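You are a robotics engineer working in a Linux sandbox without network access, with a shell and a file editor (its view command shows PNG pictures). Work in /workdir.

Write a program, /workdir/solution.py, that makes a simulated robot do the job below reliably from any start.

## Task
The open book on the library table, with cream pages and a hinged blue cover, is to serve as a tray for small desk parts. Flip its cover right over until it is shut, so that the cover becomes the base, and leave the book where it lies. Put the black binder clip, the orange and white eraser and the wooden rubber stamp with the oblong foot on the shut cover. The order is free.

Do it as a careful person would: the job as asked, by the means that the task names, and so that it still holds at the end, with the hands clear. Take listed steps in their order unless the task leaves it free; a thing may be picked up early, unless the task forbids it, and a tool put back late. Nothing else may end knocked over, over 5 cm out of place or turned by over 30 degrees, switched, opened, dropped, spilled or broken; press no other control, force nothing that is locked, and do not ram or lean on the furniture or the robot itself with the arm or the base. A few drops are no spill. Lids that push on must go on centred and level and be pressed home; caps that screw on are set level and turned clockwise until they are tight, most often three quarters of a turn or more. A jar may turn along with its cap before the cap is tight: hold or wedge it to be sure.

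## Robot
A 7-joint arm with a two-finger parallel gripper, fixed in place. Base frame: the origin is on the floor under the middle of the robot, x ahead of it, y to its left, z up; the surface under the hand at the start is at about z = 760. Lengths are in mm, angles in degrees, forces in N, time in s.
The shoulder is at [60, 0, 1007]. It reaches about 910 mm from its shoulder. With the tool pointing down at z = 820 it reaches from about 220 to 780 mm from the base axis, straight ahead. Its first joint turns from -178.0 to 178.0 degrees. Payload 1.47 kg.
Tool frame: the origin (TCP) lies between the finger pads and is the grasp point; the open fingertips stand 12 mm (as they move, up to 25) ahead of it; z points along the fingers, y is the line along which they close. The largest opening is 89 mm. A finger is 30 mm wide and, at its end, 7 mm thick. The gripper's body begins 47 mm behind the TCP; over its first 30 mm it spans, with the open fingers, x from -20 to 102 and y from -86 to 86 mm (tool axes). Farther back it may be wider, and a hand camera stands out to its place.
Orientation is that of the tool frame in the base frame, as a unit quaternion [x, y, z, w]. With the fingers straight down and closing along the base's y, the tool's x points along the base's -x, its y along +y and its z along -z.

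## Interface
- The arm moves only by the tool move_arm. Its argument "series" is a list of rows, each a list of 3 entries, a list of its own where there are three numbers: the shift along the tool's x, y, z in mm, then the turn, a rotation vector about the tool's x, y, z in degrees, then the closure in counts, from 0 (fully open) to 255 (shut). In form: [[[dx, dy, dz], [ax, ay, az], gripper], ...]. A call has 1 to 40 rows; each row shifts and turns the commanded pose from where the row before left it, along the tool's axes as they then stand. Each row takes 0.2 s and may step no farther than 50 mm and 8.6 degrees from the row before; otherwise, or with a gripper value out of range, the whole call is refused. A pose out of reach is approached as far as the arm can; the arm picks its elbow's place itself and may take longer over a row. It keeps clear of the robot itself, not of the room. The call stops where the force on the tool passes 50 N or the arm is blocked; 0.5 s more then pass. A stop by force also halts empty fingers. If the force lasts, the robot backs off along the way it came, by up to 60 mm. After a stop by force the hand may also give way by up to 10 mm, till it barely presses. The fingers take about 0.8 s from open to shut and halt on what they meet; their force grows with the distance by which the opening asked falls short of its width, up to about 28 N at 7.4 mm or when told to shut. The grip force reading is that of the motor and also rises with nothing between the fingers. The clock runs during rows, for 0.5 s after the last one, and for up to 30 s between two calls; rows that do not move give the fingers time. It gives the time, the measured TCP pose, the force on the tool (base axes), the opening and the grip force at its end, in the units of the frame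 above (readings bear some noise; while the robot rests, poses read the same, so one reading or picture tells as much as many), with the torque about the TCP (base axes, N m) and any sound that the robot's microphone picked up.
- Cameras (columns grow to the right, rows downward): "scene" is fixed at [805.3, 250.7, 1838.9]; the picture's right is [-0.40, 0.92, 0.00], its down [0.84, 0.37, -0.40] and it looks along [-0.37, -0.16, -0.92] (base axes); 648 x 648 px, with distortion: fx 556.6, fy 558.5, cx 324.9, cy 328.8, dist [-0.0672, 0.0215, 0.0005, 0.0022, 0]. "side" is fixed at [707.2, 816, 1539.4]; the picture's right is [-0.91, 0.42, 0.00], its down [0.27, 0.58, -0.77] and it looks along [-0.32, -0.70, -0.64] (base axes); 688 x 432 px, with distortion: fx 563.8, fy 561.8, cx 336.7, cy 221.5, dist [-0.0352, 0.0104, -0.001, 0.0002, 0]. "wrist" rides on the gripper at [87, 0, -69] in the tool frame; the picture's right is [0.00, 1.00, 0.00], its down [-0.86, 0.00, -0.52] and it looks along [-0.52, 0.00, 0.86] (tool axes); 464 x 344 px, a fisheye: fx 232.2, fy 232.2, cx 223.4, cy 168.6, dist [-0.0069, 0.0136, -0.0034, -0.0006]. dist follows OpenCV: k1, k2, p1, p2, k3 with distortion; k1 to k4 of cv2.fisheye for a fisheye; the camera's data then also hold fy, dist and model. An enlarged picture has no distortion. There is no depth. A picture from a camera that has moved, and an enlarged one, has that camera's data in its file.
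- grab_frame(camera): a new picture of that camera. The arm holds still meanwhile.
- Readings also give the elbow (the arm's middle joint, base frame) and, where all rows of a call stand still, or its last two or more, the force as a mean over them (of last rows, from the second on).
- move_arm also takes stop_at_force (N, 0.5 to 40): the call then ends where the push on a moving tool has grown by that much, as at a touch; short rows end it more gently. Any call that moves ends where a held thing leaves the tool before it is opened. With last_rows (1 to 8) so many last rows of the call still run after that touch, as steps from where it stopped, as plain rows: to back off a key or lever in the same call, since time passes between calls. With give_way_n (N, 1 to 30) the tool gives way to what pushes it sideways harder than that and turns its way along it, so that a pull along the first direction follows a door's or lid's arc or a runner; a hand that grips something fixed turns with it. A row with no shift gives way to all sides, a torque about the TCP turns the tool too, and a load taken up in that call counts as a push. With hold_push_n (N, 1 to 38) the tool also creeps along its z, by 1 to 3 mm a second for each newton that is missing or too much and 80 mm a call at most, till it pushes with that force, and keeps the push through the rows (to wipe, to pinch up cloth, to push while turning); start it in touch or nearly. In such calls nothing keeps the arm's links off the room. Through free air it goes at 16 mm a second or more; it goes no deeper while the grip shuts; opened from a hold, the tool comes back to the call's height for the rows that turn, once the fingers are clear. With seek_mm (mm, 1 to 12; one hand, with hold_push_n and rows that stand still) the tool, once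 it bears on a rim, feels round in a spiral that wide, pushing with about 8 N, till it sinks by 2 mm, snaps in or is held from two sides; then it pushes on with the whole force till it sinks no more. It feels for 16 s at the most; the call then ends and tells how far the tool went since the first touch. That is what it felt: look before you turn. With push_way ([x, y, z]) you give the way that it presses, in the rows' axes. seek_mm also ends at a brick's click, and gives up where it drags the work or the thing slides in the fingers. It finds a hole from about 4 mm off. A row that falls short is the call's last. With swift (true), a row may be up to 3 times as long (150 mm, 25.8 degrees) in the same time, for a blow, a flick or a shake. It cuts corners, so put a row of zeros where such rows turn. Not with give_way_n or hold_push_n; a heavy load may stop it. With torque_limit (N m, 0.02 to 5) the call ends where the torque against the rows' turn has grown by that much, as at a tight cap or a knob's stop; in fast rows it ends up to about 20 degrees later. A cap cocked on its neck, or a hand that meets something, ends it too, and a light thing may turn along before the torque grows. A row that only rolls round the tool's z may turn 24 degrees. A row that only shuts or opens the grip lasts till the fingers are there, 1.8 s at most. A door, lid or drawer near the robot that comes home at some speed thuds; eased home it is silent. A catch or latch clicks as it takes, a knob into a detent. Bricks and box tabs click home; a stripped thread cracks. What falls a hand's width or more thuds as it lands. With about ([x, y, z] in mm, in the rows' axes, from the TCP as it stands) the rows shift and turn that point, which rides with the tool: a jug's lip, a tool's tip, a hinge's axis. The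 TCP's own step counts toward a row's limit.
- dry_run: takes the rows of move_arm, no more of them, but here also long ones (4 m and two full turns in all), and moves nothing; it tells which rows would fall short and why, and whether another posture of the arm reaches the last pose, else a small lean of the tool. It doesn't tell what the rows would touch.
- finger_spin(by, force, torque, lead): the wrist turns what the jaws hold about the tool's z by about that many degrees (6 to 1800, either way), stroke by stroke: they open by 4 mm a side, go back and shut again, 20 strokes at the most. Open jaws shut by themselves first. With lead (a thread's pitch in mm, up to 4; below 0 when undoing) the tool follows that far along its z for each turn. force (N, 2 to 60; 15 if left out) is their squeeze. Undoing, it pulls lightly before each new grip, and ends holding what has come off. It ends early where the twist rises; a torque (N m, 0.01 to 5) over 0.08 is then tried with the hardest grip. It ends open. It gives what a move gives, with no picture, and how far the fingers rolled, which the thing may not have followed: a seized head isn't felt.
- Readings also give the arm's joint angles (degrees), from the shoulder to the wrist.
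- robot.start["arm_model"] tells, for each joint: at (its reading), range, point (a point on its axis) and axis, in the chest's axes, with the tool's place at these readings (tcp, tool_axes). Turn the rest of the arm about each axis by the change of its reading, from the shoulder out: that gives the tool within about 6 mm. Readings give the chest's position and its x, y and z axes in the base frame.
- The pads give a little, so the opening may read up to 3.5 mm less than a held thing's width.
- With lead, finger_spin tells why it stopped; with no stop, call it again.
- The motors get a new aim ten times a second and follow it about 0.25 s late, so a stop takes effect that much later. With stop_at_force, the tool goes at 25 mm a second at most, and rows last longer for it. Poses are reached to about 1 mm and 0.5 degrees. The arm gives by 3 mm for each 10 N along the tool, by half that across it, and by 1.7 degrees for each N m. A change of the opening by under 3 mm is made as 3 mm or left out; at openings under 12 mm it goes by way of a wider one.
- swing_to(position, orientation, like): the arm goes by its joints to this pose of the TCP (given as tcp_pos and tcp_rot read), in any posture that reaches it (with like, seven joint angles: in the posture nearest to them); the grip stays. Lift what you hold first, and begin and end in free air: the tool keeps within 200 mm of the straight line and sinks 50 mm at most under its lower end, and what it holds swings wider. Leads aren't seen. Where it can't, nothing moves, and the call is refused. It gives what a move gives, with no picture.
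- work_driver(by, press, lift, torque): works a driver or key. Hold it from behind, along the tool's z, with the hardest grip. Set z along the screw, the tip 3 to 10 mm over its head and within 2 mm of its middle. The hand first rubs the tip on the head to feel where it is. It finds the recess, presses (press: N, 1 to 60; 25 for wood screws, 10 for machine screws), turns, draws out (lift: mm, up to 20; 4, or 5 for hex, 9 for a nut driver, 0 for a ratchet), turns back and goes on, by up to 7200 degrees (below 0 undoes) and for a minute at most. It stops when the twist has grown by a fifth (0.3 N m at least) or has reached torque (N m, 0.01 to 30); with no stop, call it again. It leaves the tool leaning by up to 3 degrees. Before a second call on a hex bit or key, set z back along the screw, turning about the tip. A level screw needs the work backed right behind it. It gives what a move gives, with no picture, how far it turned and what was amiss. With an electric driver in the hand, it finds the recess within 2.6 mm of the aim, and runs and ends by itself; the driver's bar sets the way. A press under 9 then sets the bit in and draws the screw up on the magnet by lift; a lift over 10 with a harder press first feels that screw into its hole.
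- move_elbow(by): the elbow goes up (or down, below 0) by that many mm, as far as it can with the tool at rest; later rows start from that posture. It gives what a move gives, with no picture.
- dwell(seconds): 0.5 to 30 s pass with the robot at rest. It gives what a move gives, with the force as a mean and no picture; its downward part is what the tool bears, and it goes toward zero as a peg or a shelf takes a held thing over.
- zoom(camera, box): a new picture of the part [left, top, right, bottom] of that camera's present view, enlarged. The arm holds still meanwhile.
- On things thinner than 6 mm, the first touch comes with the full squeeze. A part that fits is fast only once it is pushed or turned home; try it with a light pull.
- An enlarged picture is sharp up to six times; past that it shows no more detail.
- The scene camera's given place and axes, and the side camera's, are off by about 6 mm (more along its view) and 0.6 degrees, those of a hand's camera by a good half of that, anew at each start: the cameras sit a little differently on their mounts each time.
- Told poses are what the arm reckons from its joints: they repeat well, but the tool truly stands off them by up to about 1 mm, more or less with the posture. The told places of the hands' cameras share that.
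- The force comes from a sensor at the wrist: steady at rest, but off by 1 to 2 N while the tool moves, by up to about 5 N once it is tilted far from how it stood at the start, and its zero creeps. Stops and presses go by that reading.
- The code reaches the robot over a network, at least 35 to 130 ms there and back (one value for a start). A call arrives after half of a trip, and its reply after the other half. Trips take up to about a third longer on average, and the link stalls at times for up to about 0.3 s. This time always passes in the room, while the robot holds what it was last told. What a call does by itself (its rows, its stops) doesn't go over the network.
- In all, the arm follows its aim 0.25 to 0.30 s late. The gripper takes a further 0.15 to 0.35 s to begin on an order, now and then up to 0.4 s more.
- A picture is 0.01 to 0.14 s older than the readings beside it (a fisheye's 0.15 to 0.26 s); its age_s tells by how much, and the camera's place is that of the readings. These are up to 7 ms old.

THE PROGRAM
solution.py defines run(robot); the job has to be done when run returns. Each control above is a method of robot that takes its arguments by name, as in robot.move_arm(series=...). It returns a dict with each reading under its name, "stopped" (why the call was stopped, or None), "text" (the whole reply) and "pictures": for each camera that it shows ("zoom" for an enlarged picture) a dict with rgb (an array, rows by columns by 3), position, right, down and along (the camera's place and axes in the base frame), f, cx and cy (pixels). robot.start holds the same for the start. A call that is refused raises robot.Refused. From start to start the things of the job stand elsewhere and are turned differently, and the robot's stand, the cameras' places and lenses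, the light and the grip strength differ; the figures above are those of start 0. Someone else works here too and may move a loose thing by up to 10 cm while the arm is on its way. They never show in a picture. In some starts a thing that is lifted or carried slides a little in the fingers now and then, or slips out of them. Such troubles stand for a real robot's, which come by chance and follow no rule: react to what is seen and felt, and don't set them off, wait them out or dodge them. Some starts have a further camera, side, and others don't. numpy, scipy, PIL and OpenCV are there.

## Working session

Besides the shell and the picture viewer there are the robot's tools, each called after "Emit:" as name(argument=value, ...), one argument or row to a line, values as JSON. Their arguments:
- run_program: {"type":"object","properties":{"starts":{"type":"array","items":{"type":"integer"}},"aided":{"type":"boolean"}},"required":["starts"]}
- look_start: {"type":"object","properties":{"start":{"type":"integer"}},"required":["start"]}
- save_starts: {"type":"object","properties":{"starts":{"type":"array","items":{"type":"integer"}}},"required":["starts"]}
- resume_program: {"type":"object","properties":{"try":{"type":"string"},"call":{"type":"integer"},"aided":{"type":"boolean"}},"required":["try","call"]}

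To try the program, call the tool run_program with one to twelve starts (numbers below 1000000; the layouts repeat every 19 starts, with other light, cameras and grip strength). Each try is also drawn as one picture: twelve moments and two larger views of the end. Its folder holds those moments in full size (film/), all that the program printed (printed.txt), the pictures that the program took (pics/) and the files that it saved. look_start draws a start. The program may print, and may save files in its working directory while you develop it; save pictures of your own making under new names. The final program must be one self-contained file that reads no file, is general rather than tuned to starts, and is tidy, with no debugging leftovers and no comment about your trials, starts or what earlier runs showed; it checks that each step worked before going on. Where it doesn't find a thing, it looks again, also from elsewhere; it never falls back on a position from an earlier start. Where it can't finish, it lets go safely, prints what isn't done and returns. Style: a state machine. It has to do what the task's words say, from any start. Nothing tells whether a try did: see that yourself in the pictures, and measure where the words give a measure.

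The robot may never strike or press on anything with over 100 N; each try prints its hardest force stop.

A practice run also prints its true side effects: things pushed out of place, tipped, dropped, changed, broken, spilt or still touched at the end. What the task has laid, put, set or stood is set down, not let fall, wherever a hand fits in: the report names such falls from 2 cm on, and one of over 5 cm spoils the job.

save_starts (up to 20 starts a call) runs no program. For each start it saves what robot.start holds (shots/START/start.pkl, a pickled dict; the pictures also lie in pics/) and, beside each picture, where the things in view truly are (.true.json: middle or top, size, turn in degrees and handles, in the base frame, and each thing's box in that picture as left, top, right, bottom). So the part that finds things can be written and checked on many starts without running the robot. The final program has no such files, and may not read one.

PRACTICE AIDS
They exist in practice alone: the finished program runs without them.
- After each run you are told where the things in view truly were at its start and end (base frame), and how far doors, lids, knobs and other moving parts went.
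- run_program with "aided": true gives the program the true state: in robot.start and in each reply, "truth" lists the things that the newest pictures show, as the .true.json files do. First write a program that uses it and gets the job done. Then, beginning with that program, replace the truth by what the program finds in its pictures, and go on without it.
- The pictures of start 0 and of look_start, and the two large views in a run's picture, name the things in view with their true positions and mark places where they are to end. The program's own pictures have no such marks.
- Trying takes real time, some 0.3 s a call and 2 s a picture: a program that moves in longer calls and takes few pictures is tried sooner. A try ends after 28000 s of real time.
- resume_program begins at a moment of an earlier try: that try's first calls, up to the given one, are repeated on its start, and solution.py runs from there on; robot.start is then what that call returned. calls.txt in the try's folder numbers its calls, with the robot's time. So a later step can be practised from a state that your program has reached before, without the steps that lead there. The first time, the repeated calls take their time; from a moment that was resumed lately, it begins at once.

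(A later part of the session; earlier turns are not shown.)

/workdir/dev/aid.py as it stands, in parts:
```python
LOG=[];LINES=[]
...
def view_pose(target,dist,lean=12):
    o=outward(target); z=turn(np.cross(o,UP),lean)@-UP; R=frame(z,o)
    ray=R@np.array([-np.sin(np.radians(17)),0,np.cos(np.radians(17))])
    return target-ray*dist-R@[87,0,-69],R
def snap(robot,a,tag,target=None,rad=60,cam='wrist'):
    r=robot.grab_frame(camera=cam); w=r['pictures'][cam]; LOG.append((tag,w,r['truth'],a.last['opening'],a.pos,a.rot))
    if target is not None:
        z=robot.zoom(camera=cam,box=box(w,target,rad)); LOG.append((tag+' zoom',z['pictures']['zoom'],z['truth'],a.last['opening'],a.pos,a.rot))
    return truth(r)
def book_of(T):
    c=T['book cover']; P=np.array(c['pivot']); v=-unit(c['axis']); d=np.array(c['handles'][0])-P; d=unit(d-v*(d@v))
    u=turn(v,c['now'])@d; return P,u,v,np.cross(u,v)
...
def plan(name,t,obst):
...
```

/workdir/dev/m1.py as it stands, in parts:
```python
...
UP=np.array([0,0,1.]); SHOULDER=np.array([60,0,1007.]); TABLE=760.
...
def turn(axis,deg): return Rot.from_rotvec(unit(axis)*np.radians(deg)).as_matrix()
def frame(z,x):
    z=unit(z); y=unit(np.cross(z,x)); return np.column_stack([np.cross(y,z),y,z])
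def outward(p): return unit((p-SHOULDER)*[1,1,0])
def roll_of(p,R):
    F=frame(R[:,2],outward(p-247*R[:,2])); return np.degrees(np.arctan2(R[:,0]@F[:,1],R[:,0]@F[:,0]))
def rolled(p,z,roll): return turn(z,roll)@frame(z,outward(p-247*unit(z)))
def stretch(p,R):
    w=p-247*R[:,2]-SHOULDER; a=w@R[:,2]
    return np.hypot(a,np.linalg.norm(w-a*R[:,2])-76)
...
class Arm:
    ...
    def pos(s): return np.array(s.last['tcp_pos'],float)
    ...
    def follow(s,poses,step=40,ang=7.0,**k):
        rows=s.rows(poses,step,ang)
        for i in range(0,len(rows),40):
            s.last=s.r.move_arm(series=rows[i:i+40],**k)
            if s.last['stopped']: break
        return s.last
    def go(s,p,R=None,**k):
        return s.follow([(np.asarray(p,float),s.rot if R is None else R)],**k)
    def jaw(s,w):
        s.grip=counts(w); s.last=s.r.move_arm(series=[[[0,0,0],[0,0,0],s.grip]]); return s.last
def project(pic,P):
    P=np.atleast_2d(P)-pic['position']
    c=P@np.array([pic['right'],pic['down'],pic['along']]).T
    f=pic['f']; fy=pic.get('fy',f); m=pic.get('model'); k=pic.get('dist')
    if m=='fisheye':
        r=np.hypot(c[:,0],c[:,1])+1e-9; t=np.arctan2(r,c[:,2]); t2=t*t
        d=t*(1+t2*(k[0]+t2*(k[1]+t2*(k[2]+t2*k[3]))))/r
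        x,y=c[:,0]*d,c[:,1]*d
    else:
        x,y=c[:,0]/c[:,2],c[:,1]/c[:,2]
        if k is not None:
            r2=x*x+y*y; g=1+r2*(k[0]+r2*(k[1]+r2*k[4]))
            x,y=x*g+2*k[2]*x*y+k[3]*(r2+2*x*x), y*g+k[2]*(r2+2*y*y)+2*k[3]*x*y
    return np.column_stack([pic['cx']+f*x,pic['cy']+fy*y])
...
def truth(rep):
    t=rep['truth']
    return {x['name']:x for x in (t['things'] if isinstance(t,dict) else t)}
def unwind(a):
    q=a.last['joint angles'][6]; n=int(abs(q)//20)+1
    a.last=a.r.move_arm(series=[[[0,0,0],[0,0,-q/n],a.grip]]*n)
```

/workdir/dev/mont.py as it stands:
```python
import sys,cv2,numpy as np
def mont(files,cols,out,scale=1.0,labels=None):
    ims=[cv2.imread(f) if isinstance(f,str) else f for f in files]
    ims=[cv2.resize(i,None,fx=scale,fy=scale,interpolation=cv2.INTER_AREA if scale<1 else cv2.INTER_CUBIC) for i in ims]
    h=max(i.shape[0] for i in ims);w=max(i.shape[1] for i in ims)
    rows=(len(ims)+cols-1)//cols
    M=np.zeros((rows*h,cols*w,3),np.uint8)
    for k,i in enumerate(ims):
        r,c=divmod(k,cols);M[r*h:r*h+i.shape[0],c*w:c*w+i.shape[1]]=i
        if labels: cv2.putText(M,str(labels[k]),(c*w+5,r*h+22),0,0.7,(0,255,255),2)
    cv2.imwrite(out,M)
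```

Emit:
run_program(
  starts=[13],
  aided=true,
)

```text
start 13: the program ran to its end; ended at 93 s after 45 calls; force stops 0; side effects: none; picture: runs/008_start13/film.png
truly, at the start (base frame, mm): book cover middle [284.0, 410.0, 883.0], turned to 185.0 degrees (shut 0.0, open 185.0); binder clip middle [533.0, -82.0, 768.0], turned 147.0 degrees; eraser middle [462.0, 62.0, 766.0], turned 157.0 degrees; rubber stamp middle [644.0, -158.0, 799.0], turned 125.0 degrees; book middle [375.0, 316.0, 870.0], turned -45.0 degrees
truly, at the end (base frame, mm): book cover middle [284.0, 410.0, 883.0], turned to 185.0 degrees (shut 0.0, open 185.0); binder clip middle [533.0, -82.0, 768.0], turned 147.0 degrees; eraser middle [462.0, 62.0, 766.0], turned 157.0 degrees; rubber stamp middle [644.0, -158.0, 799.0], turned 125.0 degrees; lid middle [337.0, 302.0, 848.0], turned -45.0 degrees; book middle [375.0, 316.0, 870.0], turned -45.0 degrees; biscuit tin middle [337.0, 302.0, 802.0], turned -45.0 degrees; index card middle [693.0, 170.0, 761.0], turned -49.0 degrees; ammonite fossil middle [799.0, 64.0, 774.0], turned -39.0 degrees
truly, parts that move: book cover turns from 0 (shut) to 185 (open) degrees: 185 at the start, 185 to 185 on the way, 185 at the end; kitchen scale tare button slides from 0 (shut) to 2 (open) mm: -0 at the start, -0 to -0 on the way, -0 at the end; middle table drawer slides from 0 (shut) to 281 (open) mm: 0 at the start, 0 to 0 on the way, 0 at the end; kettle switch turns from 0 (shut) to 14 (open) degrees: 0 at the start, 0 to 0 on the way, 0 at the end
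[33.3, -28.2, -5.3, 93.7, -2.7, 114.4, -17.0] -20.941103946302334
[21.3, -32.1, -10.3, 140.6, -7.2, 59.2, 6.0]
binder clip [ 1.00328191 -0.47291224 -0.6       ]
binder clip [1.19671809 0.87291224 0.2       ]
binder clip [-0.22708776  1.40328191  0.3       ]
binder clip [-1.27291224 -0.10328191 -1.1       ]
binder clip [ 0.8986115  -0.46550982  0.42136647]
rubber stamp [0.33292583 1.00896711 0.3       ]
rubber stamp [ 0.76707417 -0.00896711 -0.5       ]
rubber stamp [-0.30896711 -0.66707417  0.6       ]
rubber stamp [-1.49103289  1.26707417  0.2       ]
rubber stamp [-0.06235831 -0.35949895  0.42136647]
eraser [ 1.19228422  0.39913946 -0.4       ]
eraser [ 0.40771578 -0.49913946  1.3       ]
eraser [-0.90086054  0.00771578 -1.8       ]
eraser [-1.11159298  0.10666974  0.12136647]
```

```bash
cd /workdir/dev; cat > ortho.py <<'E'
from m1 import *
from mont import *
L=pickle.load(open('../runs/008_start13/log.pkl','rb'))
ims=[]
for tag,pic,tr,o,p,R in L:
    if 'zoom' not in tag: continue
    t=truth({'truth':tr})[tag[:-5]]; c=np.array(t['centre']); ax=turn(UP,t['yaw'])
    d=(c-pic['position'])@ax; k=np.argmax(abs(d))
    e1,e2=[(ax[:,1],UP),(ax[:,0],UP),(ax[:,0],ax[:,1])][k]
    s=4.5
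    a,b=np.meshgrid(np.arange(-45,45,1/s),np.arange(45,-45,-1/s))
    uv=project(pic,c+a.reshape(-1,1)*e1+b.reshape(-1,1)*e2).reshape(a.shape+(2,)).astype(np.float32)
    im=cv2.remap(pic['rgb'][...,::-1],uv[...,0],uv[...,1],1); im=(255*(im/255.)**0.6).astype(np.uint8)
    for t in range(-40,45,10):
        for q in range(-40,45,10): cv2.circle(im,(int((t+45)*s),int((q+45)*s)),1 if t or q else 3,(0,255,0),-1)
    cv2.putText(im,str(np.round(d)),(5,15),0,.5,(255,0,0),1); ims.append(im)
mont(ims,4,'m.png')
E
python3 ortho.py
```

```text
(no output)
```

View /workdir/dev/m.png

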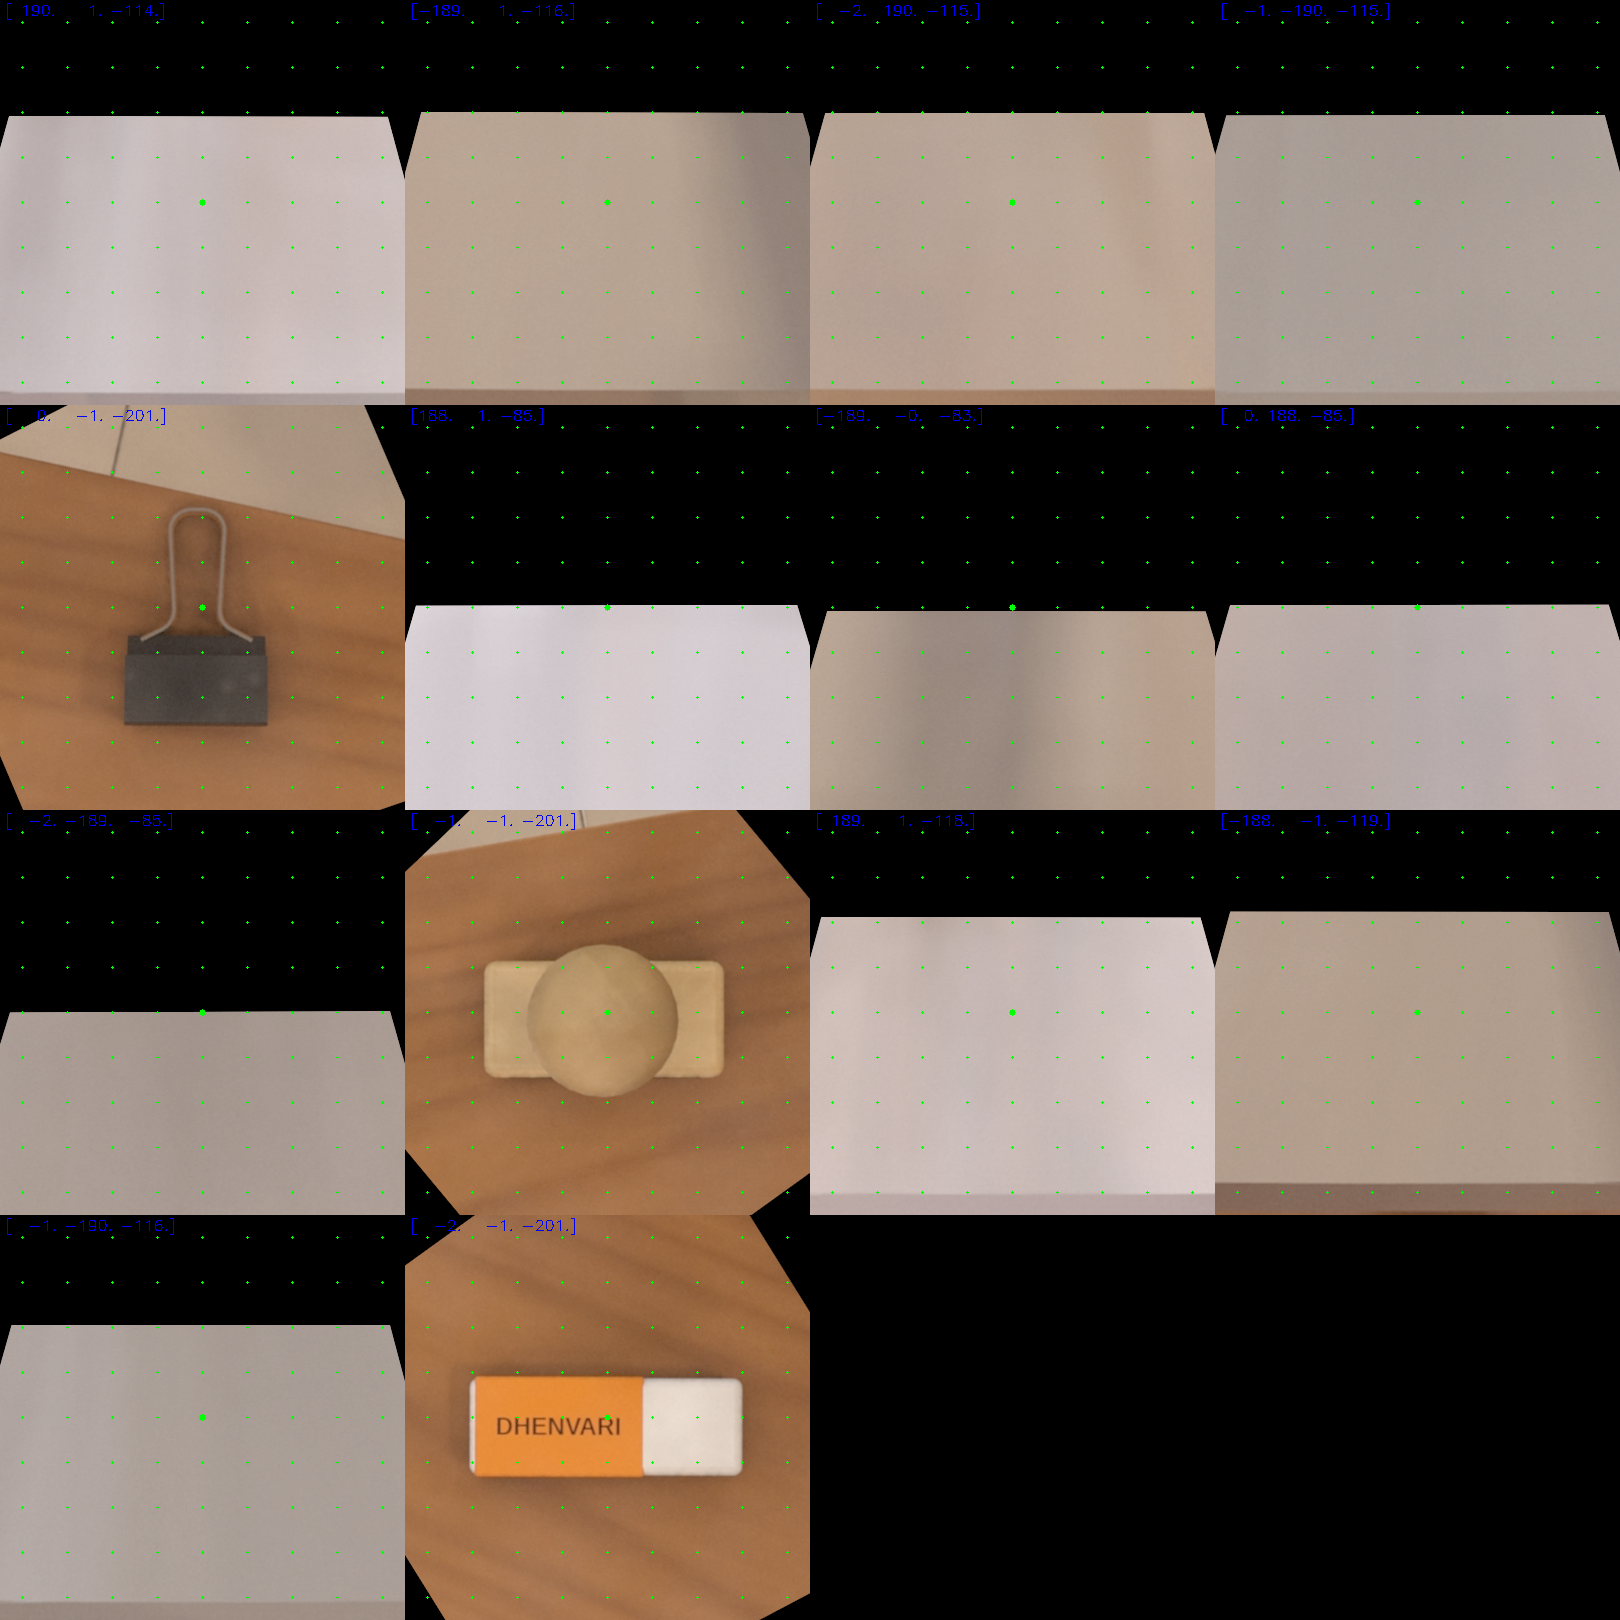

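```bash
cd /workdir; cat > dev/e5.py <<'E'
def run(robot):
    a=Arm(robot); T=truth(robot.start)
    p,R=view_pose(np.array(T['eraser']['centre']),340)
    unwind(a); a.go(p,R)
    for name in('binder clip','rubber stamp'):
        t=T[name]; c=np.array(t['centre']); ax=turn(UP,t['yaw'])
        for d in(ax[:,0],-ax[:,0],ax[:,1],-ax[:,1]):
            R=frame(-UP+1.2*d,-UP); p=c-d*170-R@[87,0,-69]; p[2]=828
            if stretch(p,R)>636 or abs(roll_of(p,R))>168 or d@outward(c)<0.5: continue
            a.follow([(np.r_[a.pos[:2],930],a.rot),(np.r_[p[:2],930],R),(p,R)])
            print(name,np.round(a.pos-p)); snap(robot,a,name,c,55)
    pickle.dump(LOG,open('log.pkl','wb'))
E
cat dev/m1.py dev/aid.py dev/e5.py > solution.py
```

```text
(no output)
```

Emit:
run_program(
  starts=[0],
  aided=true,
)

```text
start 0: the program ran to its end; ended at 38 s after 13 calls; force stops 0; side effects: none; picture: runs/009_start0/film.png
truly, at the start (base frame, mm): book cover middle [390.0, 375.0, 883.0], turned to 185.0 degrees (shut 0.0, open 185.0); binder clip middle [745.0, -38.0, 768.0], turned -167.0 degrees; eraser middle [626.0, -43.0, 766.0], turned -17.0 degrees; rubber stamp middle [763.0, -211.0, 799.0], turned 118.0 degrees; book middle [481.0, 281.0, 870.0], turned -45.0 degrees; lid middle [443.0, 267.0, 848.0], turned -45.0 degrees; biscuit tin middle [443.0, 267.0, 802.0], turned -45.0 degrees
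truly, at the end (base frame, mm): book cover middle [390.0, 375.0, 883.0], turned to 185.0 degrees (shut 0.0, open 185.0); binder clip middle [745.0, -38.0, 768.0], turned -167.0 degrees; eraser middle [626.0, -43.0, 766.0], turned -17.0 degrees; rubber stamp middle [763.0, -211.0, 799.0], turned 118.0 degrees; middle table drawer middle [715.0, 8.0, 653.0], slid to 0.0 (shut 0.0, open 281.0); ammonite fossil middle [905.0, 29.0, 774.0], turned -39.0 degrees; teaspoon middle [1068.0, -162.0, 767.0], turned -40.0 degrees; index card middle [799.0, 135.0, 761.0], turned -49.0 degrees; mug middle [1061.0, -14.0, 807.0], turned -25.0 degrees; right table drawer middle [1092.0, -368.0, 653.0], slid to 0.0 (shut 0.0, open 281.0); magnifying glass middle [940.0, 135.0, 769.0], turned -37.0 degrees
truly, parts that move: book cover turns from 0 (shut) to 185 (open) degrees: 185 at the start, 185 to 185 on the way, 185 at the end; kitchen scale tare button slides from 0 (shut) to 2 (open) mm: -0 at the start, -0 to -0 on the way, -0 at the end; middle table drawer slides from 0 (shut) to 281 (open) mm: 0 at the start, 0 to 0 on the way, 0 at the end; right table drawer slides from 0 (shut) to 281 (open) mm: 0 at the start, 0 to 0 on the way, 0 at the end
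binder clip [0. 1. 0.]
rubber stamp [ 0. -1.  2.]
rubber stamp [ 0. -0. -1.]
```

```bash
cd /workdir/dev; sed -i 's/008_start13/009_start0/' ortho.py; python3 ortho.py
```

```text
(no output)
```

View /workdir/dev/m.png

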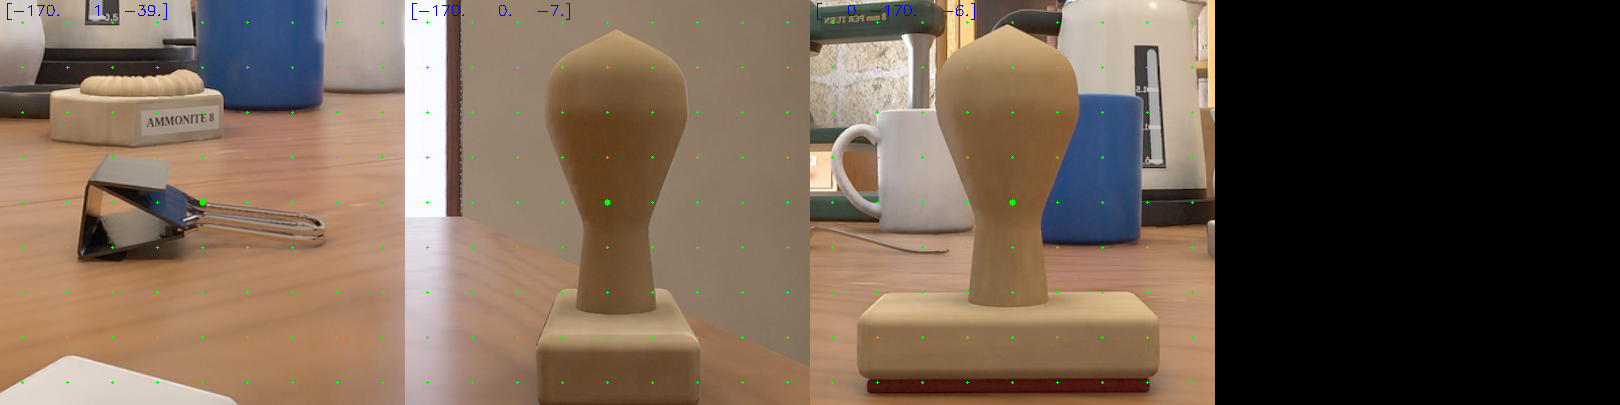

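```bash
cd /workdir
cat > dev/e6.py <<'E'
def run(robot):
    a=Arm(robot); T=truth(robot.start); rng=np.random.default_rng(int(robot.start['tcp_pos'][0]*10))
    P,u,v,n=book_of(T); B=np.column_stack([u,v,n]); C=P+67*u
    unwind(a); a.go(*view_pose(P,340)); T.update(snap(robot,a,'open',P,200))
    spots=[C+u*170+v*20,C+u*290-v*30,C+u*230+v*50]
    for name,spot in zip(('eraser','binder clip','rubber stamp'),spots):
        obst=[(C-60*n,B,np.array([80,100,62]))]+[(np.array(T[k]['centre']),turn(UP,T[k]['yaw']),np.array(T[k]['size'])/2) for k in('eraser','binder clip','rubber stamp') if k!=name]
        for i in range(2):
            cost,p,R,w,gap,pitch,lean=plan(name,T[name],obst); hov=p-R[:,2]*90
            a.follow([(hov+UP*90-outward(p)*30,R),(hov,R)]); a.jaw(w+28); r=a.go(p,R); T.update(truth(r))
            r=a.jaw(0); T.update(truth(r))
            if r['opening']>10: break
            a.jaw(89); a.go(hov)
        Q=rolled(spot,-UP,rng.uniform(-90,90)); Q=turn(rng.normal(size=3)*[1,1,0],rng.uniform(10,50))@Q
        spot=np.r_[spot[:2],rng.uniform(900,980)]
        a.follow([(hov,R),(np.r_[hov[:2]*.9,960],R),(spot,Q)]); a.jaw(89); r=robot.dwell(seconds=1.5)
        a.go(*view_pose(np.r_[spot[:2],770],330,25)); T.update(snap(robot,a,'scene',cam='scene')); T.update(snap(robot,a,'far0 '+name))
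        c=np.array(T[name]['centre']); print(name,np.round(c-spot)[:2],c[2],T[name]['yaw'],T[name]['tilt'],T[name]['size'])
        if c[2]<750: continue
        snap(robot,a,'far '+name,c,130)
        for k in range(2):
            R=rolled(c,-UP+.2*outward(c),rng.uniform(-20,20)+(k*2-1)*70); a.go(c+UP*20-R[:,2]*130,R); snap(robot,a,'hover '+name,c,65)
        a.go(a.pos+UP*60)
    pickle.dump(LOG,open('log.pkl','wb'))
E
cat dev/m1.py dev/aid.py dev/e6.py > solution.py
```

```text
(no output)
```

Emit:
run_program(
  starts=[21,22,23,25,29,32],
  aided=true,
)

```text
start 21: the program ran to its end; ended at 85 s after 61 calls; force stops 0; side effects: binder clip tipped; binder clip was dropped, not set down; stamp was dropped, not set down; eraser was dropped, not set down; binder clip was let fall 9 cm into its place; eraser was let fall 15 cm into its place; picture: runs/010_start21/film.png
truly, at the start (base frame, mm): book cover middle [425.0, 410.0, 883.0], turned to 185.0 degrees (shut 0.0, open 185.0); binder clip middle [717.0, -58.0, 768.0], turned -149.0 degrees; eraser middle [561.0, 173.0, 766.0], turned 66.0 degrees; rubber stamp middle [840.0, 44.0, 799.0], turned -12.0 degrees; book middle [517.0, 316.0, 870.0], turned -45.0 degrees; lid middle [479.0, 302.0, 848.0], turned -45.0 degrees
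truly, at the end (base frame, mm): book cover middle [425.0, 410.0, 883.0], turned to 185.0 degrees (shut 0.0, open 185.0); binder clip middle [650.0, 79.0, 785.0], turned -10.0 degrees; eraser middle [674.0, 188.0, 766.0], turned -45.0 degrees; rubber stamp middle [725.0, 296.0, 776.0], turned 141.0 degrees; book middle [517.0, 316.0, 870.0], turned -45.0 degrees; lid middle [479.0, 302.0, 848.0], turned -45.0 degrees; index card middle [834.0, 170.0, 761.0], turned -49.0 degrees; biscuit tin middle [479.0, 302.0, 802.0], turned -45.0 degrees; ink pad middle [827.0, 516.0, 768.0], turned -45.0 degrees; kitchen scale tare button middle [961.0, 303.0, 779.0], slid to -0.0 (shut 0.0, open 2.0); kitchen scale middle [983.0, 403.0, 769.0], turned -45.0 degrees; magnifying glass middle [976.0, 170.0, 769.0], turned -37.0 degrees; ammonite fossil middle [941.0, 64.0, 774.0], turned -39.0 degrees; milk jug middle [1103.0, 240.0, 810.0], turned 135.0 degrees
truly, parts that move: book cover turns from 0 (shut) to 185 (open) degrees: 185 at the start, 185 to 185 on the way, 185 at the end; kitchen scale tare button slides from 0 (shut) to 2 (open) mm: -0 at the start, -0 to -0 on the way, -0 at the end
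eraser [ 19. -22.] 766.0 -45.0 0 [62.0, 22.0, 12.0]
binder clip [-56. -11.] 785.0 -10.0 97 [32.0, 53.0, 17.0]
rubber stamp [  7. 108.] 776.0 141.0 89 [62.0, 32.0, 78.0]

start 22: the program ran to its end; ended at 92 s after 61 calls; force stops 0; side effects: binder clip tipped; stamp was dropped, not set down; binder clip was dropped, not set down; binder clip was let fall 18 cm into its place; rubber stamp was let fall 15 cm into its place; picture: runs/010_start22/film.png
truly, at the start (base frame, mm): book cover middle [319.0, 446.0, 883.0], turned to 185.0 degrees (shut 0.0, open 185.0); binder clip middle [502.0, 217.0, 768.0], turned -28.0 degrees; eraser middle [743.0, 45.0, 766.0], turned 152.0 degrees; rubber stamp middle [665.0, -10.0, 799.0], turned -15.0 degrees; book middle [411.0, 351.0, 870.0], turned -45.0 degrees; lid middle [373.0, 337.0, 848.0], turned -45.0 degrees
truly, at the end (base frame, mm): book cover middle [319.0, 446.0, 883.0], turned to 185.0 degrees (shut 0.0, open 185.0); binder clip middle [863.0, 171.0, 771.0], turned 111.0 degrees; eraser middle [733.0, 80.0, 766.0], turned 148.0 degrees; rubber stamp middle [728.0, 321.0, 776.0], turned -125.0 degrees; index card middle [729.0, 206.0, 761.0], turned -49.0 degrees; kitchen scale tare button middle [855.0, 339.0, 779.0], slid to -0.0 (shut 0.0, open 2.0); kitchen scale middle [877.0, 439.0, 769.0], turned -45.0 degrees; magnifying glass middle [870.0, 205.0, 769.0], turned -37.0 degrees; ink pad middle [721.0, 552.0, 768.0], turned -45.0 degrees; book middle [411.0, 351.0, 870.0], turned -45.0 degrees; ammonite fossil middle [834.0, 100.0, 774.0], turned -39.0 degrees; milk jug middle [997.0, 276.0, 810.0], turned 135.0 degrees; lid middle [373.0, 337.0, 848.0], turned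 -45.0 degrees; biscuit tin middle [373.0, 337.0, 802.0], turned -45.0 degrees; mug middle [990.0, 57.0, 807.0], turned -25.0 degrees
truly, parts that move: book cover turns from 0 (shut) to 185 (open) degrees: 185 at the start, 185 to 185 on the way, 185 at the end; kitchen scale tare button slides from 0 (shut) to 2 (open) mm: -0 at the start, -0 to -0 on the way, -0 at the end; kettle switch turns from 0 (shut) to 14 (open) degrees: 0 at the start, 0 to 0 on the way, 0 at the end; kettle lid turns from 0 (shut) to 82 (open) degrees: -0 at the start, -0 to -0 on the way, -0 at the end
eraser [ 185. -166.] 766.0 148.0 0 [62.0, 22.0, 12.0]
binder clip [264.  45.] 771.0 111.0 173 [32.0, 53.0, 17.0]
rubber stamp [117.  97.] 776.0 -125.0 89 [62.0, 32.0, 78.0]

start 23: the program ran to its end; ended at 92 s after 61 calls; force stops 0; side effects: binder clip tipped; stamp was dropped, not set down; binder clip was dropped, not set down; binder clip was let fall 12 cm into its place; rubber stamp was let fall 11 cm into its place; picture: runs/010_start23/film.png
truly, at the start (base frame, mm): book cover middle [354.0, 410.0, 883.0], turned to 185.0 degrees (shut 0.0, open 185.0); binder clip middle [660.0, 148.0, 768.0], turned -168.0 degrees; eraser middle [671.0, -49.0, 766.0], turned -98.0 degrees; rubber stamp middle [816.0, -1.0, 799.0], turned 6.0 degrees; book middle [446.0, 316.0, 870.0], turned -45.0 degrees; lid middle [408.0, 302.0, 848.0], turned -45.0 degrees; biscuit tin middle [408.0, 302.0, 802.0], turned -45.0 degrees
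truly, at the end (base frame, mm): book cover middle [354.0, 410.0, 883.0], turned to 185.0 degrees (shut 0.0, open 185.0); binder clip middle [708.0, 137.0, 785.0], turned -125.0 degrees; eraser middle [674.0, -50.0, 766.0], turned -100.0 degrees; rubber stamp middle [739.0, 201.0, 784.0], turned 176.0 degrees; index card middle [765.0, 167.0, 761.0], turned -49.0 degrees; kitchen scale tare button middle [890.0, 304.0, 779.0], slid to -0.0 (shut 0.0, open 2.0); ammonite fossil middle [870.0, 64.0, 774.0], turned -39.0 degrees; magnifying glass middle [905.0, 170.0, 769.0], turned -37.0 degrees; book middle [446.0, 316.0, 870.0], turned -45.0 degrees; lid middle [408.0, 302.0, 848.0], turned -45.0 degrees; kitchen scale middle [912.0, 403.0, 769.0], turned -45.0 degrees; middle table drawer middle [680.0, 44.0, 653.0], slid to 0.0 (shut 0.0, open 281.0); milk jug middle [1032.0, 241.0, 810.0], turned 135.0 degrees; ink pad middle [756.0, 516.0, 768.0], turned -45.0 degrees; biscuit tin middle [408.0, 302.0, 802.0], turned -45.0 degrees; mug middle [1025.0, 22.0, 807.0], turned -25.0 degrees
truly, parts that move: book cover turns from 0 (shut) to 185 (open) degrees: 185 at the start, 185 to 185 on the way, 185 at the end; middle table drawer slides from 0 (shut) to 281 (open) mm: 0 at the start, 0 to 0 on the way, 0 at the end; kitchen scale tare button slides from 0 (shut) to 2 (open) mm: -0 at the start, -0 to -0 on the way, -0 at the end; kettle switch turns from 0 (shut) to 14 (open) degrees: 0 at the start, 0 to 0 on the way, 0 at the end; kettle lid turns from 0 (shut) to 82 (open) degrees: -0 at the start, -0 to -0 on the way, -0 at the end
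eraser [  90. -260.] 766.0 -100.0 0 [62.0, 22.0, 12.0]
binder clip [73. 47.] 785.0 -125.0 97 [32.0, 53.0, 17.0]
rubber stamp [92. 13.] 784.0 176.0 107 [62.0, 32.0, 78.0]

start 25: the program ran to its end; ended at 90 s after 61 calls; force stops 0; side effects: binder clip tipped; eraser was dropped, not set down; binder clip was dropped, not set down; stamp was dropped, not set down; binder clip was let fall 11 cm into its place; eraser was let fall 15 cm into its place; picture: runs/010_start25/film.png
truly, at the start (base frame, mm): book cover middle [354.0, 339.0, 883.0], turned to 185.0 degrees (shut 0.0, open 185.0); binder clip middle [636.0, -169.0, 768.0], turned 1.0 degrees; eraser middle [591.0, -10.0, 766.0], turned -33.0 degrees; rubber stamp middle [803.0, -107.0, 799.0], turned -69.0 degrees; book middle [446.0, 245.0, 870.0], turned -45.0 degrees; lid middle [408.0, 231.0, 848.0], turned -45.0 degrees
truly, at the end (base frame, mm): book cover middle [354.0, 339.0, 883.0], turned to 185.0 degrees (shut 0.0, open 185.0); binder clip middle [701.0, -19.0, 762.0], turned -10.0 degrees; eraser middle [599.0, 158.0, 766.0], turned 12.0 degrees; rubber stamp middle [759.0, 10.0, 782.0], turned 109.0 degrees; index card middle [764.0, 99.0, 761.0], turned -49.0 degrees; ammonite fossil middle [870.0, -6.0, 774.0], turned -39.0 degrees; magnifying glass middle [905.0, 99.0, 769.0], turned -37.0 degrees; mug middle [1025.0, -49.0, 807.0], turned -25.0 degrees; kitchen scale tare button middle [890.0, 233.0, 779.0], slid to -0.0 (shut 0.0, open 2.0); milk jug middle [1032.0, 170.0, 810.0], turned 135.0 degrees; book middle [446.0, 245.0, 870.0], turned -45.0 degrees; lid middle [408.0, 231.0, 848.0], turned -45.0 degrees; kitchen scale middle [912.0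, 333.0, 769.0], turned -45.0 degrees; kettle switch middle [1130.0, 26.0, 798.0], turned to 0.0 degrees (shut 0.0, open 14.0); biscuit tin middle [408.0, 231.0, 802.0], turned -45.0 degrees; teaspoon middle [1032.0, -198.0, 767.0], turned -40.0 degrees
truly, parts that move: book cover turns from 0 (shut) to 185 (open) degrees: 185 at the start, 185 to 185 on the way, 185 at the end; kitchen scale tare button slides from 0 (shut) to 2 (open) mm: -0 at the start, -0 to -0 on the way, -0 at the end; kettle switch turns from 0 (shut) to 14 (open) degrees: 0 at the start, 0 to 0 on the way, 0 at the end
eraser [15. 19.] 766.0 12.0 0 [62.0, 22.0, 12.0]
binder clip [ 66. -38.] 762.0 -10.0 166 [32.0, 53.0, 17.0]
rubber stamp [ 112. -107.] 782.0 109.0 108 [62.0, 32.0, 78.0]

start 29: the program ran to its end; ended at 105 s after 69 calls; force stops 0; side effects: stamp was dropped, not set down; binder clip was dropped, not set down; binder clip was let fall 18 cm into its place; rubber stamp was let fall 14 cm into its place; picture: runs/010_start29/film.png
truly, at the start (base frame, mm): book cover middle [390.0, 446.0, 883.0], turned to 185.0 degrees (shut 0.0, open 185.0); binder clip middle [552.0, 70.0, 768.0], turned 82.0 degrees; eraser middle [589.0, 181.0, 766.0], turned -47.0 degrees; rubber stamp middle [851.0, -17.0, 799.0], turned 150.0 degrees; book middle [481.0, 351.0, 870.0], turned -45.0 degrees; lid middle [443.0, 337.0, 848.0], turned -45.0 degrees; biscuit tin middle [443.0, 337.0, 802.0], turned -45.0 degrees
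truly, at the end (base frame, mm): book cover middle [390.0, 446.0, 883.0], turned to 185.0 degrees (shut 0.0, open 185.0); binder clip middle [531.0, 165.0, 768.0], turned -99.0 degrees; eraser middle [626.0, 218.0, 766.0], turned -46.0 degrees; rubber stamp middle [777.0, 186.0, 778.0], turned -121.0 degrees; index card middle [799.0, 205.0, 761.0], turned -49.0 degrees; ammonite fossil middle [905.0, 100.0, 774.0], turned -39.0 degrees; magnifying glass middle [940.0, 205.0, 769.0], turned -37.0 degrees; kitchen scale tare button middle [925.0, 339.0, 779.0], slid to -0.0 (shut 0.0, open 2.0); book middle [481.0, 351.0, 870.0], turned -45.0 degrees; mug middle [1061.0, 57.0, 807.0], turned -25.0 degrees; lid middle [443.0, 337.0, 848.0], turned -45.0 degrees; milk jug middle [1068.0, 276.0, 810.0], turned 135.0 degrees; kitchen scale middle [947.0, 439.0, 769.0], turned -45.0 degrees; biscuit tin middle [443.0, 337.0, 802.0], turned -45.0 degrees; ink pad middle [792.0, 552.0, 768.0], turned -45.0 degrees
truly, parts that move: book cover turns from 0 (shut) to 185 (open) degrees: 185 at the start, 185 to 185 on the way, 185 at the end; kitchen scale tare button slides from 0 (shut) to 2 (open) mm: -0 at the start, -0 to -0 on the way, -0 at the end; kettle switch turns from 0 (shut) to 14 (open) degrees: 0 at the start, 0 to 0 on the way, 0 at the end
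eraser [ 11. -28.] 766.0 -45.0 0 [62.0, 22.0, 12.0]
binder clip [-139.   39.] 768.0 -99.0 0 [32.0, 53.0, 17.0]
rubber stamp [ 95. -38.] 778.0 -121.0 89 [62.0, 32.0, 78.0]

start 32: the program ran to its end; ended at 94 s after 61 calls; force stops 0; side effects: eraser was dropped, not set down; stamp was dropped, not set down; binder clip was dropped, not set down; binder clip was let fall 13 cm into its place; rubber stamp was let fall 11 cm into its place; picture: runs/010_start32/film.png
truly, at the start (base frame, mm): book cover middle [284.0, 410.0, 883.0], turned to 185.0 degrees (shut 0.0, open 185.0); binder clip middle [533.0, -82.0, 768.0], turned 147.0 degrees; eraser middle [462.0, 62.0, 766.0], turned 157.0 degrees; rubber stamp middle [643.0, -158.0, 799.0], turned 125.0 degrees
truly, at the end (base frame, mm): book cover middle [284.0, 410.0, 883.0], turned to 185.0 degrees (shut 0.0, open 185.0); binder clip middle [503.0, 49.0, 768.0], turned 75.0 degrees; eraser middle [460.0, 239.0, 766.0], turned -29.0 degrees; rubber stamp middle [500.0, 226.0, 776.0], turned -28.0 degrees; book middle [375.0, 316.0, 870.0], turned -45.0 degrees; lid middle [337.0, 302.0, 848.0], turned -45.0 degrees; biscuit tin middle [337.0, 302.0, 802.0], turned -45.0 degrees; index card middle [693.0, 170.0, 761.0], turned -49.0 degrees; kitchen scale tare button middle [820.0, 303.0, 779.0], slid to -0.0 (shut 0.0, open 2.0); ammonite fossil middle [799.0, 64.0, 774.0], turned -39.0 degrees; ink pad middle [686.0, 516.0, 768.0], turned -45.0 degrees; magnifying glass middle [834.0, 170.0, 769.0], turned -37.0 degrees
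truly, parts that move: book cover turns from 0 (shut) to 185 (open) degrees: 185 at the start, 185 to 185 on the way, 185 at the end; kitchen scale tare button slides from 0 (shut) to 2 (open) mm: -0 at the start, -0 to -0 on the way, -0 at the end
eraser [-7.  1.] 766.0 -72.0 0 [62.0, 22.0, 12.0]
binder clip [-61. -41.] 768.0 75.0 0 [32.0, 53.0, 17.0]
rubber stamp [-76.  38.] 776.0 -28.0 89 [62.0, 32.0, 78.0]
```

```bash
cd /workdir/dev; python3 -c "
from mont import *
import pickle,glob
ims=[];lab=[]
for d in sorted(glob.glob('../runs/010_*/log.pkl')):
  for l in pickle.load(open(d,'rb')):
    if 'zoom' in l[0] and 'hover' in l[0]:
      t=[x for x in l[2] if x['name'] in l[0]][0]
      ims.append(cv2.resize(l[1]['rgb'][...,::-1],(220,220))); lab.append(f\"{d[17:19]} {t['tilt']} {t['centre'][2]:.0f}\")
mont(ims,6,'m.png',1,lab)
"
```

```text
(no output)
```

View /workdir/dev/m.png

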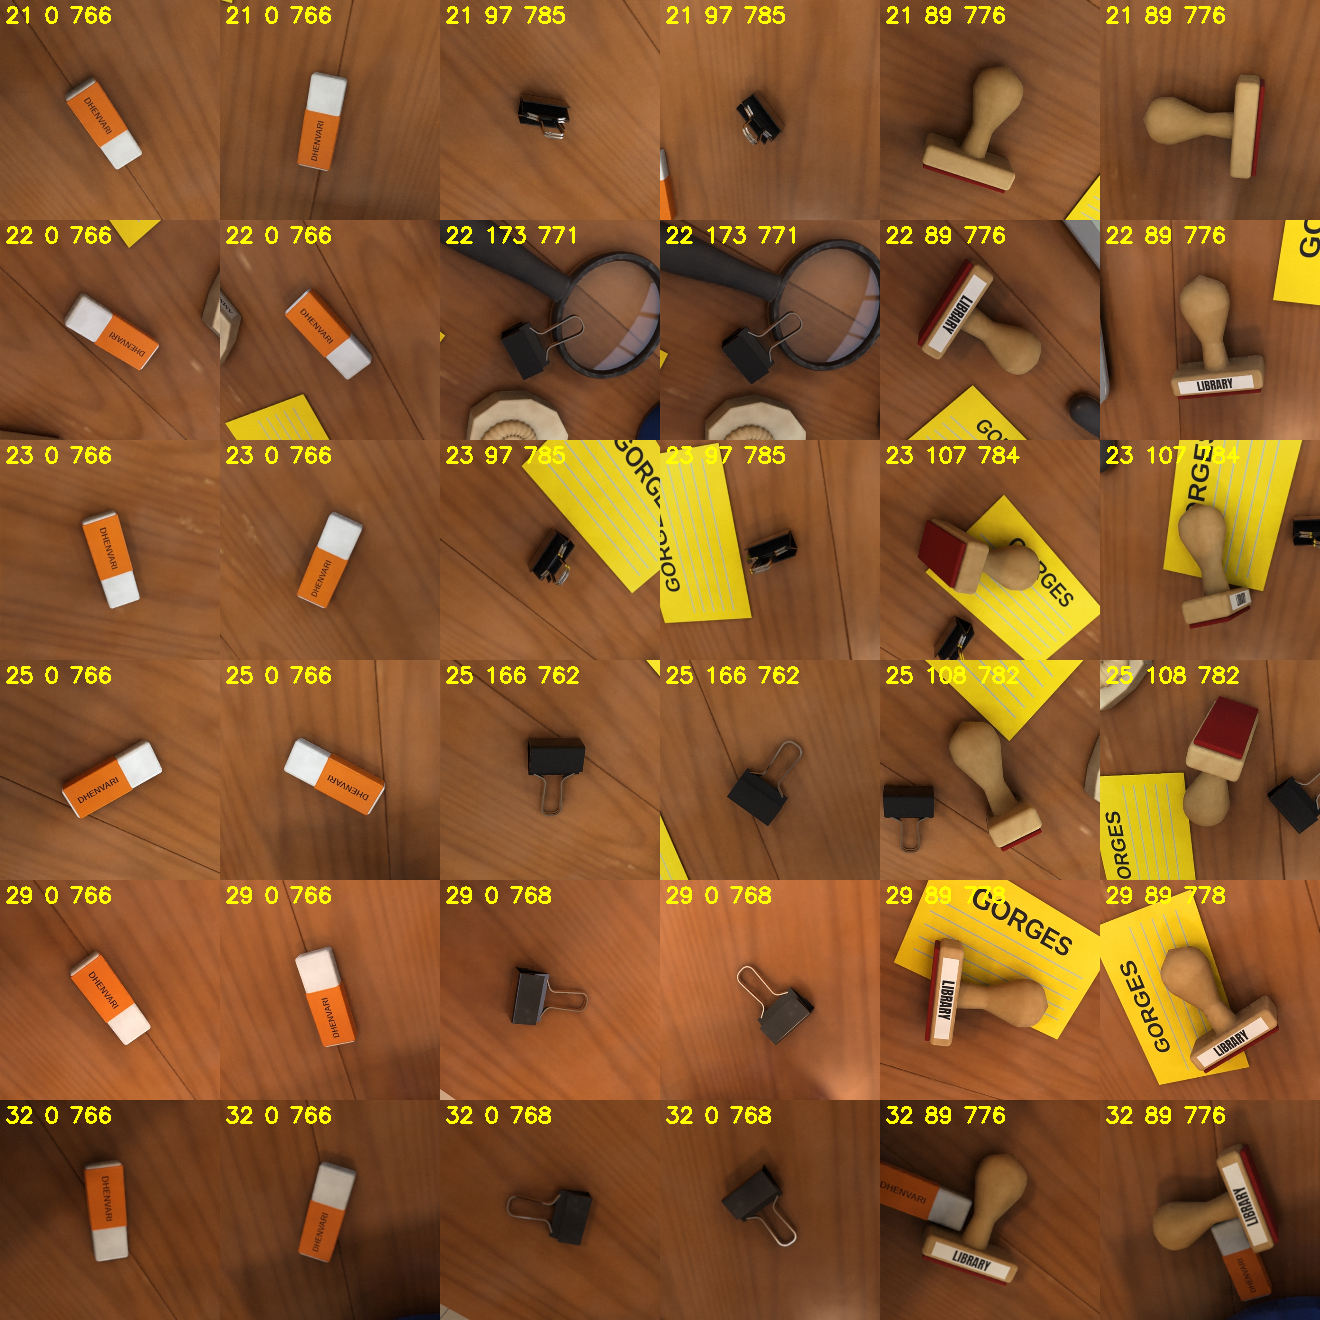

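```bash
cd /workdir
cat > dev/stats.py <<'E'
from m1 import *
import glob
from mont import mont
def feats(rgb):
    L=np.log(cv2.GaussianBlur(rgb.astype(np.float32),(0,0),1.0)+6)
    return np.dstack([L[...,0]-L[...,1],L[...,1]-L[...,2],L[...,1]])
def ref(F):
    f=F.reshape(-1,3); m=(f[:,0]>.35)&(f[:,0]<.8)&(f[:,1]>.3)&(f[:,1]<1.0)&(f[:,2]>3.5)
    return np.median(f[m],0),m.mean()
def boxp(x0,x1,y0,y1,z0,z1): return np.array([(x,y,z) for x in(x0,x1) for y in(y0,y1) for z in(z0,z1)],float)
def ring(*rz): return np.array([(r*np.cos(t),r*np.sin(t),z) for r,z in rz for t in np.arange(12)*np.pi/6])
M={'eraser':[('orange',boxp(-27,6,-8,8,3,10)),('white',boxp(14,27,-7,7,3,10))],
 'binder clip':[('black',boxp(-12,12,-22,-10,4,11))],
 'rubber stamp':[('wood',boxp(-27,27,-11,11,8,15)),('wood',ring((4,20),(4,36),(12,58),(9,70)))]}
D={}
rng=np.random.default_rng(0)
def add(k,F,m):
    f=F[m>0]
    if len(f): D.setdefault(k,[]).append(f[rng.integers(len(f),size=300)])
for d in sorted(glob.glob('../runs/*/log.pkl')):
    R0=[]
    for tag,pic,tr,o,p,R in pickle.load(open(d,'rb')):
        F=feats(pic['rgb'])
        if 'zoom' not in tag: r0,_=ref(F); continue
        r,fr=ref(F); T=truth({'truth':tr})
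        if tag.split()[0] in('far','hover','down'):
            R0.append(np.r_[r0,r-r0]); F=F-r; allm=np.zeros(F.shape[:2],np.uint8)
            n=tag[:-5].split(' ',1)[1]; t=T.get(n)
            if not t or t['tilt']>3: continue
            for cls,P in M[n]:
                m=np.zeros(F.shape[:2],np.uint8)
                cv2.fillConvexPoly(m,cv2.convexHull(project(pic,P@turn(UP,t['yaw']).T+[*t['centre'][:2],760]).astype(np.int32)),1); add(cls,F,m); allm|=m
            add('bg',F,1-cv2.dilate(allm,np.ones((45,45))))
        if tag.split()[0] in('open','shut') and 'book cover' in T:
            F=F-r; t=T['book cover']; P=np.array(t['pivot']); v=np.array(t['axis']); e=np.array(t['handles'][0])-P
            for k,Q in ((('cream' if t['now']>90 else 'blue'),[P+a*e+b*v for a in(.1,.9) for b in(-90,90)]),('brown',[P-a*e+b*v for a in(.15,.85) for b in(25,85)])):
                if k=='brown' and t['now']<90: continue
                m=np.zeros(F.shape[:2],np.uint8); cv2.fillConvexPoly(m,cv2.convexHull(project(pic,np.array(Q)).astype(np.int32)),1); add(k,F,m)
            add('bg',F,np.ones(F.shape[:2]))
    if R0: print(d[8:20],np.round(np.mean(R0,0),2),np.round(np.std(R0,0),2))
col=dict(bg=(120,120,120),orange=(0,120,255),white=(255,255,255),black=(255,0,255),wood=(0,255,0),cream=(0,255,255),blue=(255,80,0),brown=(0,0,255))
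ims=[]
for ax,(lo,hi) in((1,(-1.4,1.6)),(2,(-1.8,1.2))):
    im=np.zeros((720,640,3),np.uint8)
    for k,c in col.items():
        f=np.vstack(D[k]); x=((f[:,0]+1.3)/1.8*640).astype(int); y=((hi-f[:,ax])/(hi-lo)*720).astype(int); ok=(x>=0)&(x<640)&(y>=0)&(y<720); im[y[ok],x[ok]]=c
        if ax==1: print(k,np.round(np.percentile(f,[3,50,97],axis=0).T,2).tolist())
    for t in np.arange(-1.2,.5,.2): cv2.putText(im,f'{t:.1f}',(int((t+1.3)/1.8*640)-12,715),0,.4,(200,200,200),1)
    for t in np.arange(lo,hi,.2): cv2.putText(im,f'{t:.1f}',(0,int((hi-t)/(hi-lo)*720)+4),0,.4,(200,200,200),1)
    ims.append(im)
mont(ims,2,'m.png')
E
cd dev; python3 stats.py
```

```text
005_start5/l [ 0.54  0.53  4.32  0.01  0.02 -0.03] [0.01 0.01 0.07 0.01 0.02 0.08]
006_start1/l [ 0.53  0.6   4.5  -0.   -0.02 -0.06] [0.01 0.01 0.06 0.01 0.02 0.1 ]
006_start2/l [0.46 0.49 4.23 0.   0.   0.04] [0.01 0.02 0.1  0.01 0.02 0.12]
006_start3/l [ 0.54  0.64  4.42  0.01 -0.   -0.07] [0.   0.   0.06 0.01 0.02 0.09]
006_start4/l [0.4  0.46 4.21 0.01 0.02 0.  ] [0.01 0.   0.1  0.02 0.03 0.15]
006_start6/l [ 0.48  0.56  4.56  0.01 -0.   -0.04] [0.   0.01 0.05 0.01 0.01 0.12]
006_start7/l [ 0.43  0.53  4.35  0.01 -0.   -0.06] [0.01 0.01 0.05 0.01 0.03 0.1 ]
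006_start8/l [ 0.48  0.55  4.47  0.01  0.   -0.06] [0.01 0.01 0.09 0.01 0.02 0.09]
006_start9/l [ 0.43  0.53  4.6   0.   -0.   -0.03] [0.01 0.01 0.09 0.01 0.02 0.1 ]
010_start21/ [ 0.44  0.52  4.51 -0.   -0.01 -0.  ] [0.   0.01 0.06 0.01 0.01 0.08]
010_start22/ [ 0.47  0.49  4.43  0.   -0.01 -0.05] [0.   0.01 0.05 0.01 0.01 0.09]
010_start23/ [ 0.46  0.54  4.53  0.    0.   -0.  ] [0.   0.01 0.03 0.01 0.01 0.06]
010_start25/ [ 0.44  0.52  4.6   0.    0.01 -0.03] [0.   0.01 0.05 0.01 0.01 0.1 ]
010_start29/ [ 0.55  0.58  4.56 -0.   -0.01  0.02] [0.01 0.01 0.08 0.01 0.02 0.09]
010_start32/ [ 0.54  0.61  4.23  0.   -0.   -0.03] [0.01 0.01 0.05 0.01 0.03 0.04]
bg [[-0.65, -0.01, 0.05], [-0.82, -0.02, 0.11], [-1.03, 0.01, 0.81]]
orange [[-0.26, 0.19, 0.38], [-0.42, 0.55, 0.85], [-0.64, 0.25, 0.54]]
white [[-0.51, -0.45, -0.16], [-0.55, -0.49, -0.26], [-0.09, 0.9, 1.03]]
black [[-0.45, -0.38, 0.02], [-0.57, -0.45, -0.16], [-1.89, -0.71, -0.39]]
wood [[-0.27, -0.2, -0.08], [-0.15, -0.06, 0.04], [-0.28, 0.35, 0.55]]
cream [[-0.39, -0.37, -0.34], [-0.35, -0.31, -0.25], [0.7, 0.8, 0.89]]
blue [[-0.99, -0.9, -0.22], [-0.89, -0.83, -0.29], [-0.4, -0.12, 0.36]]
brown [[-0.32, -0.28, 0.18], [-0.35, -0.23, 0.48], [-0.12, 0.21, 0.4]]
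```

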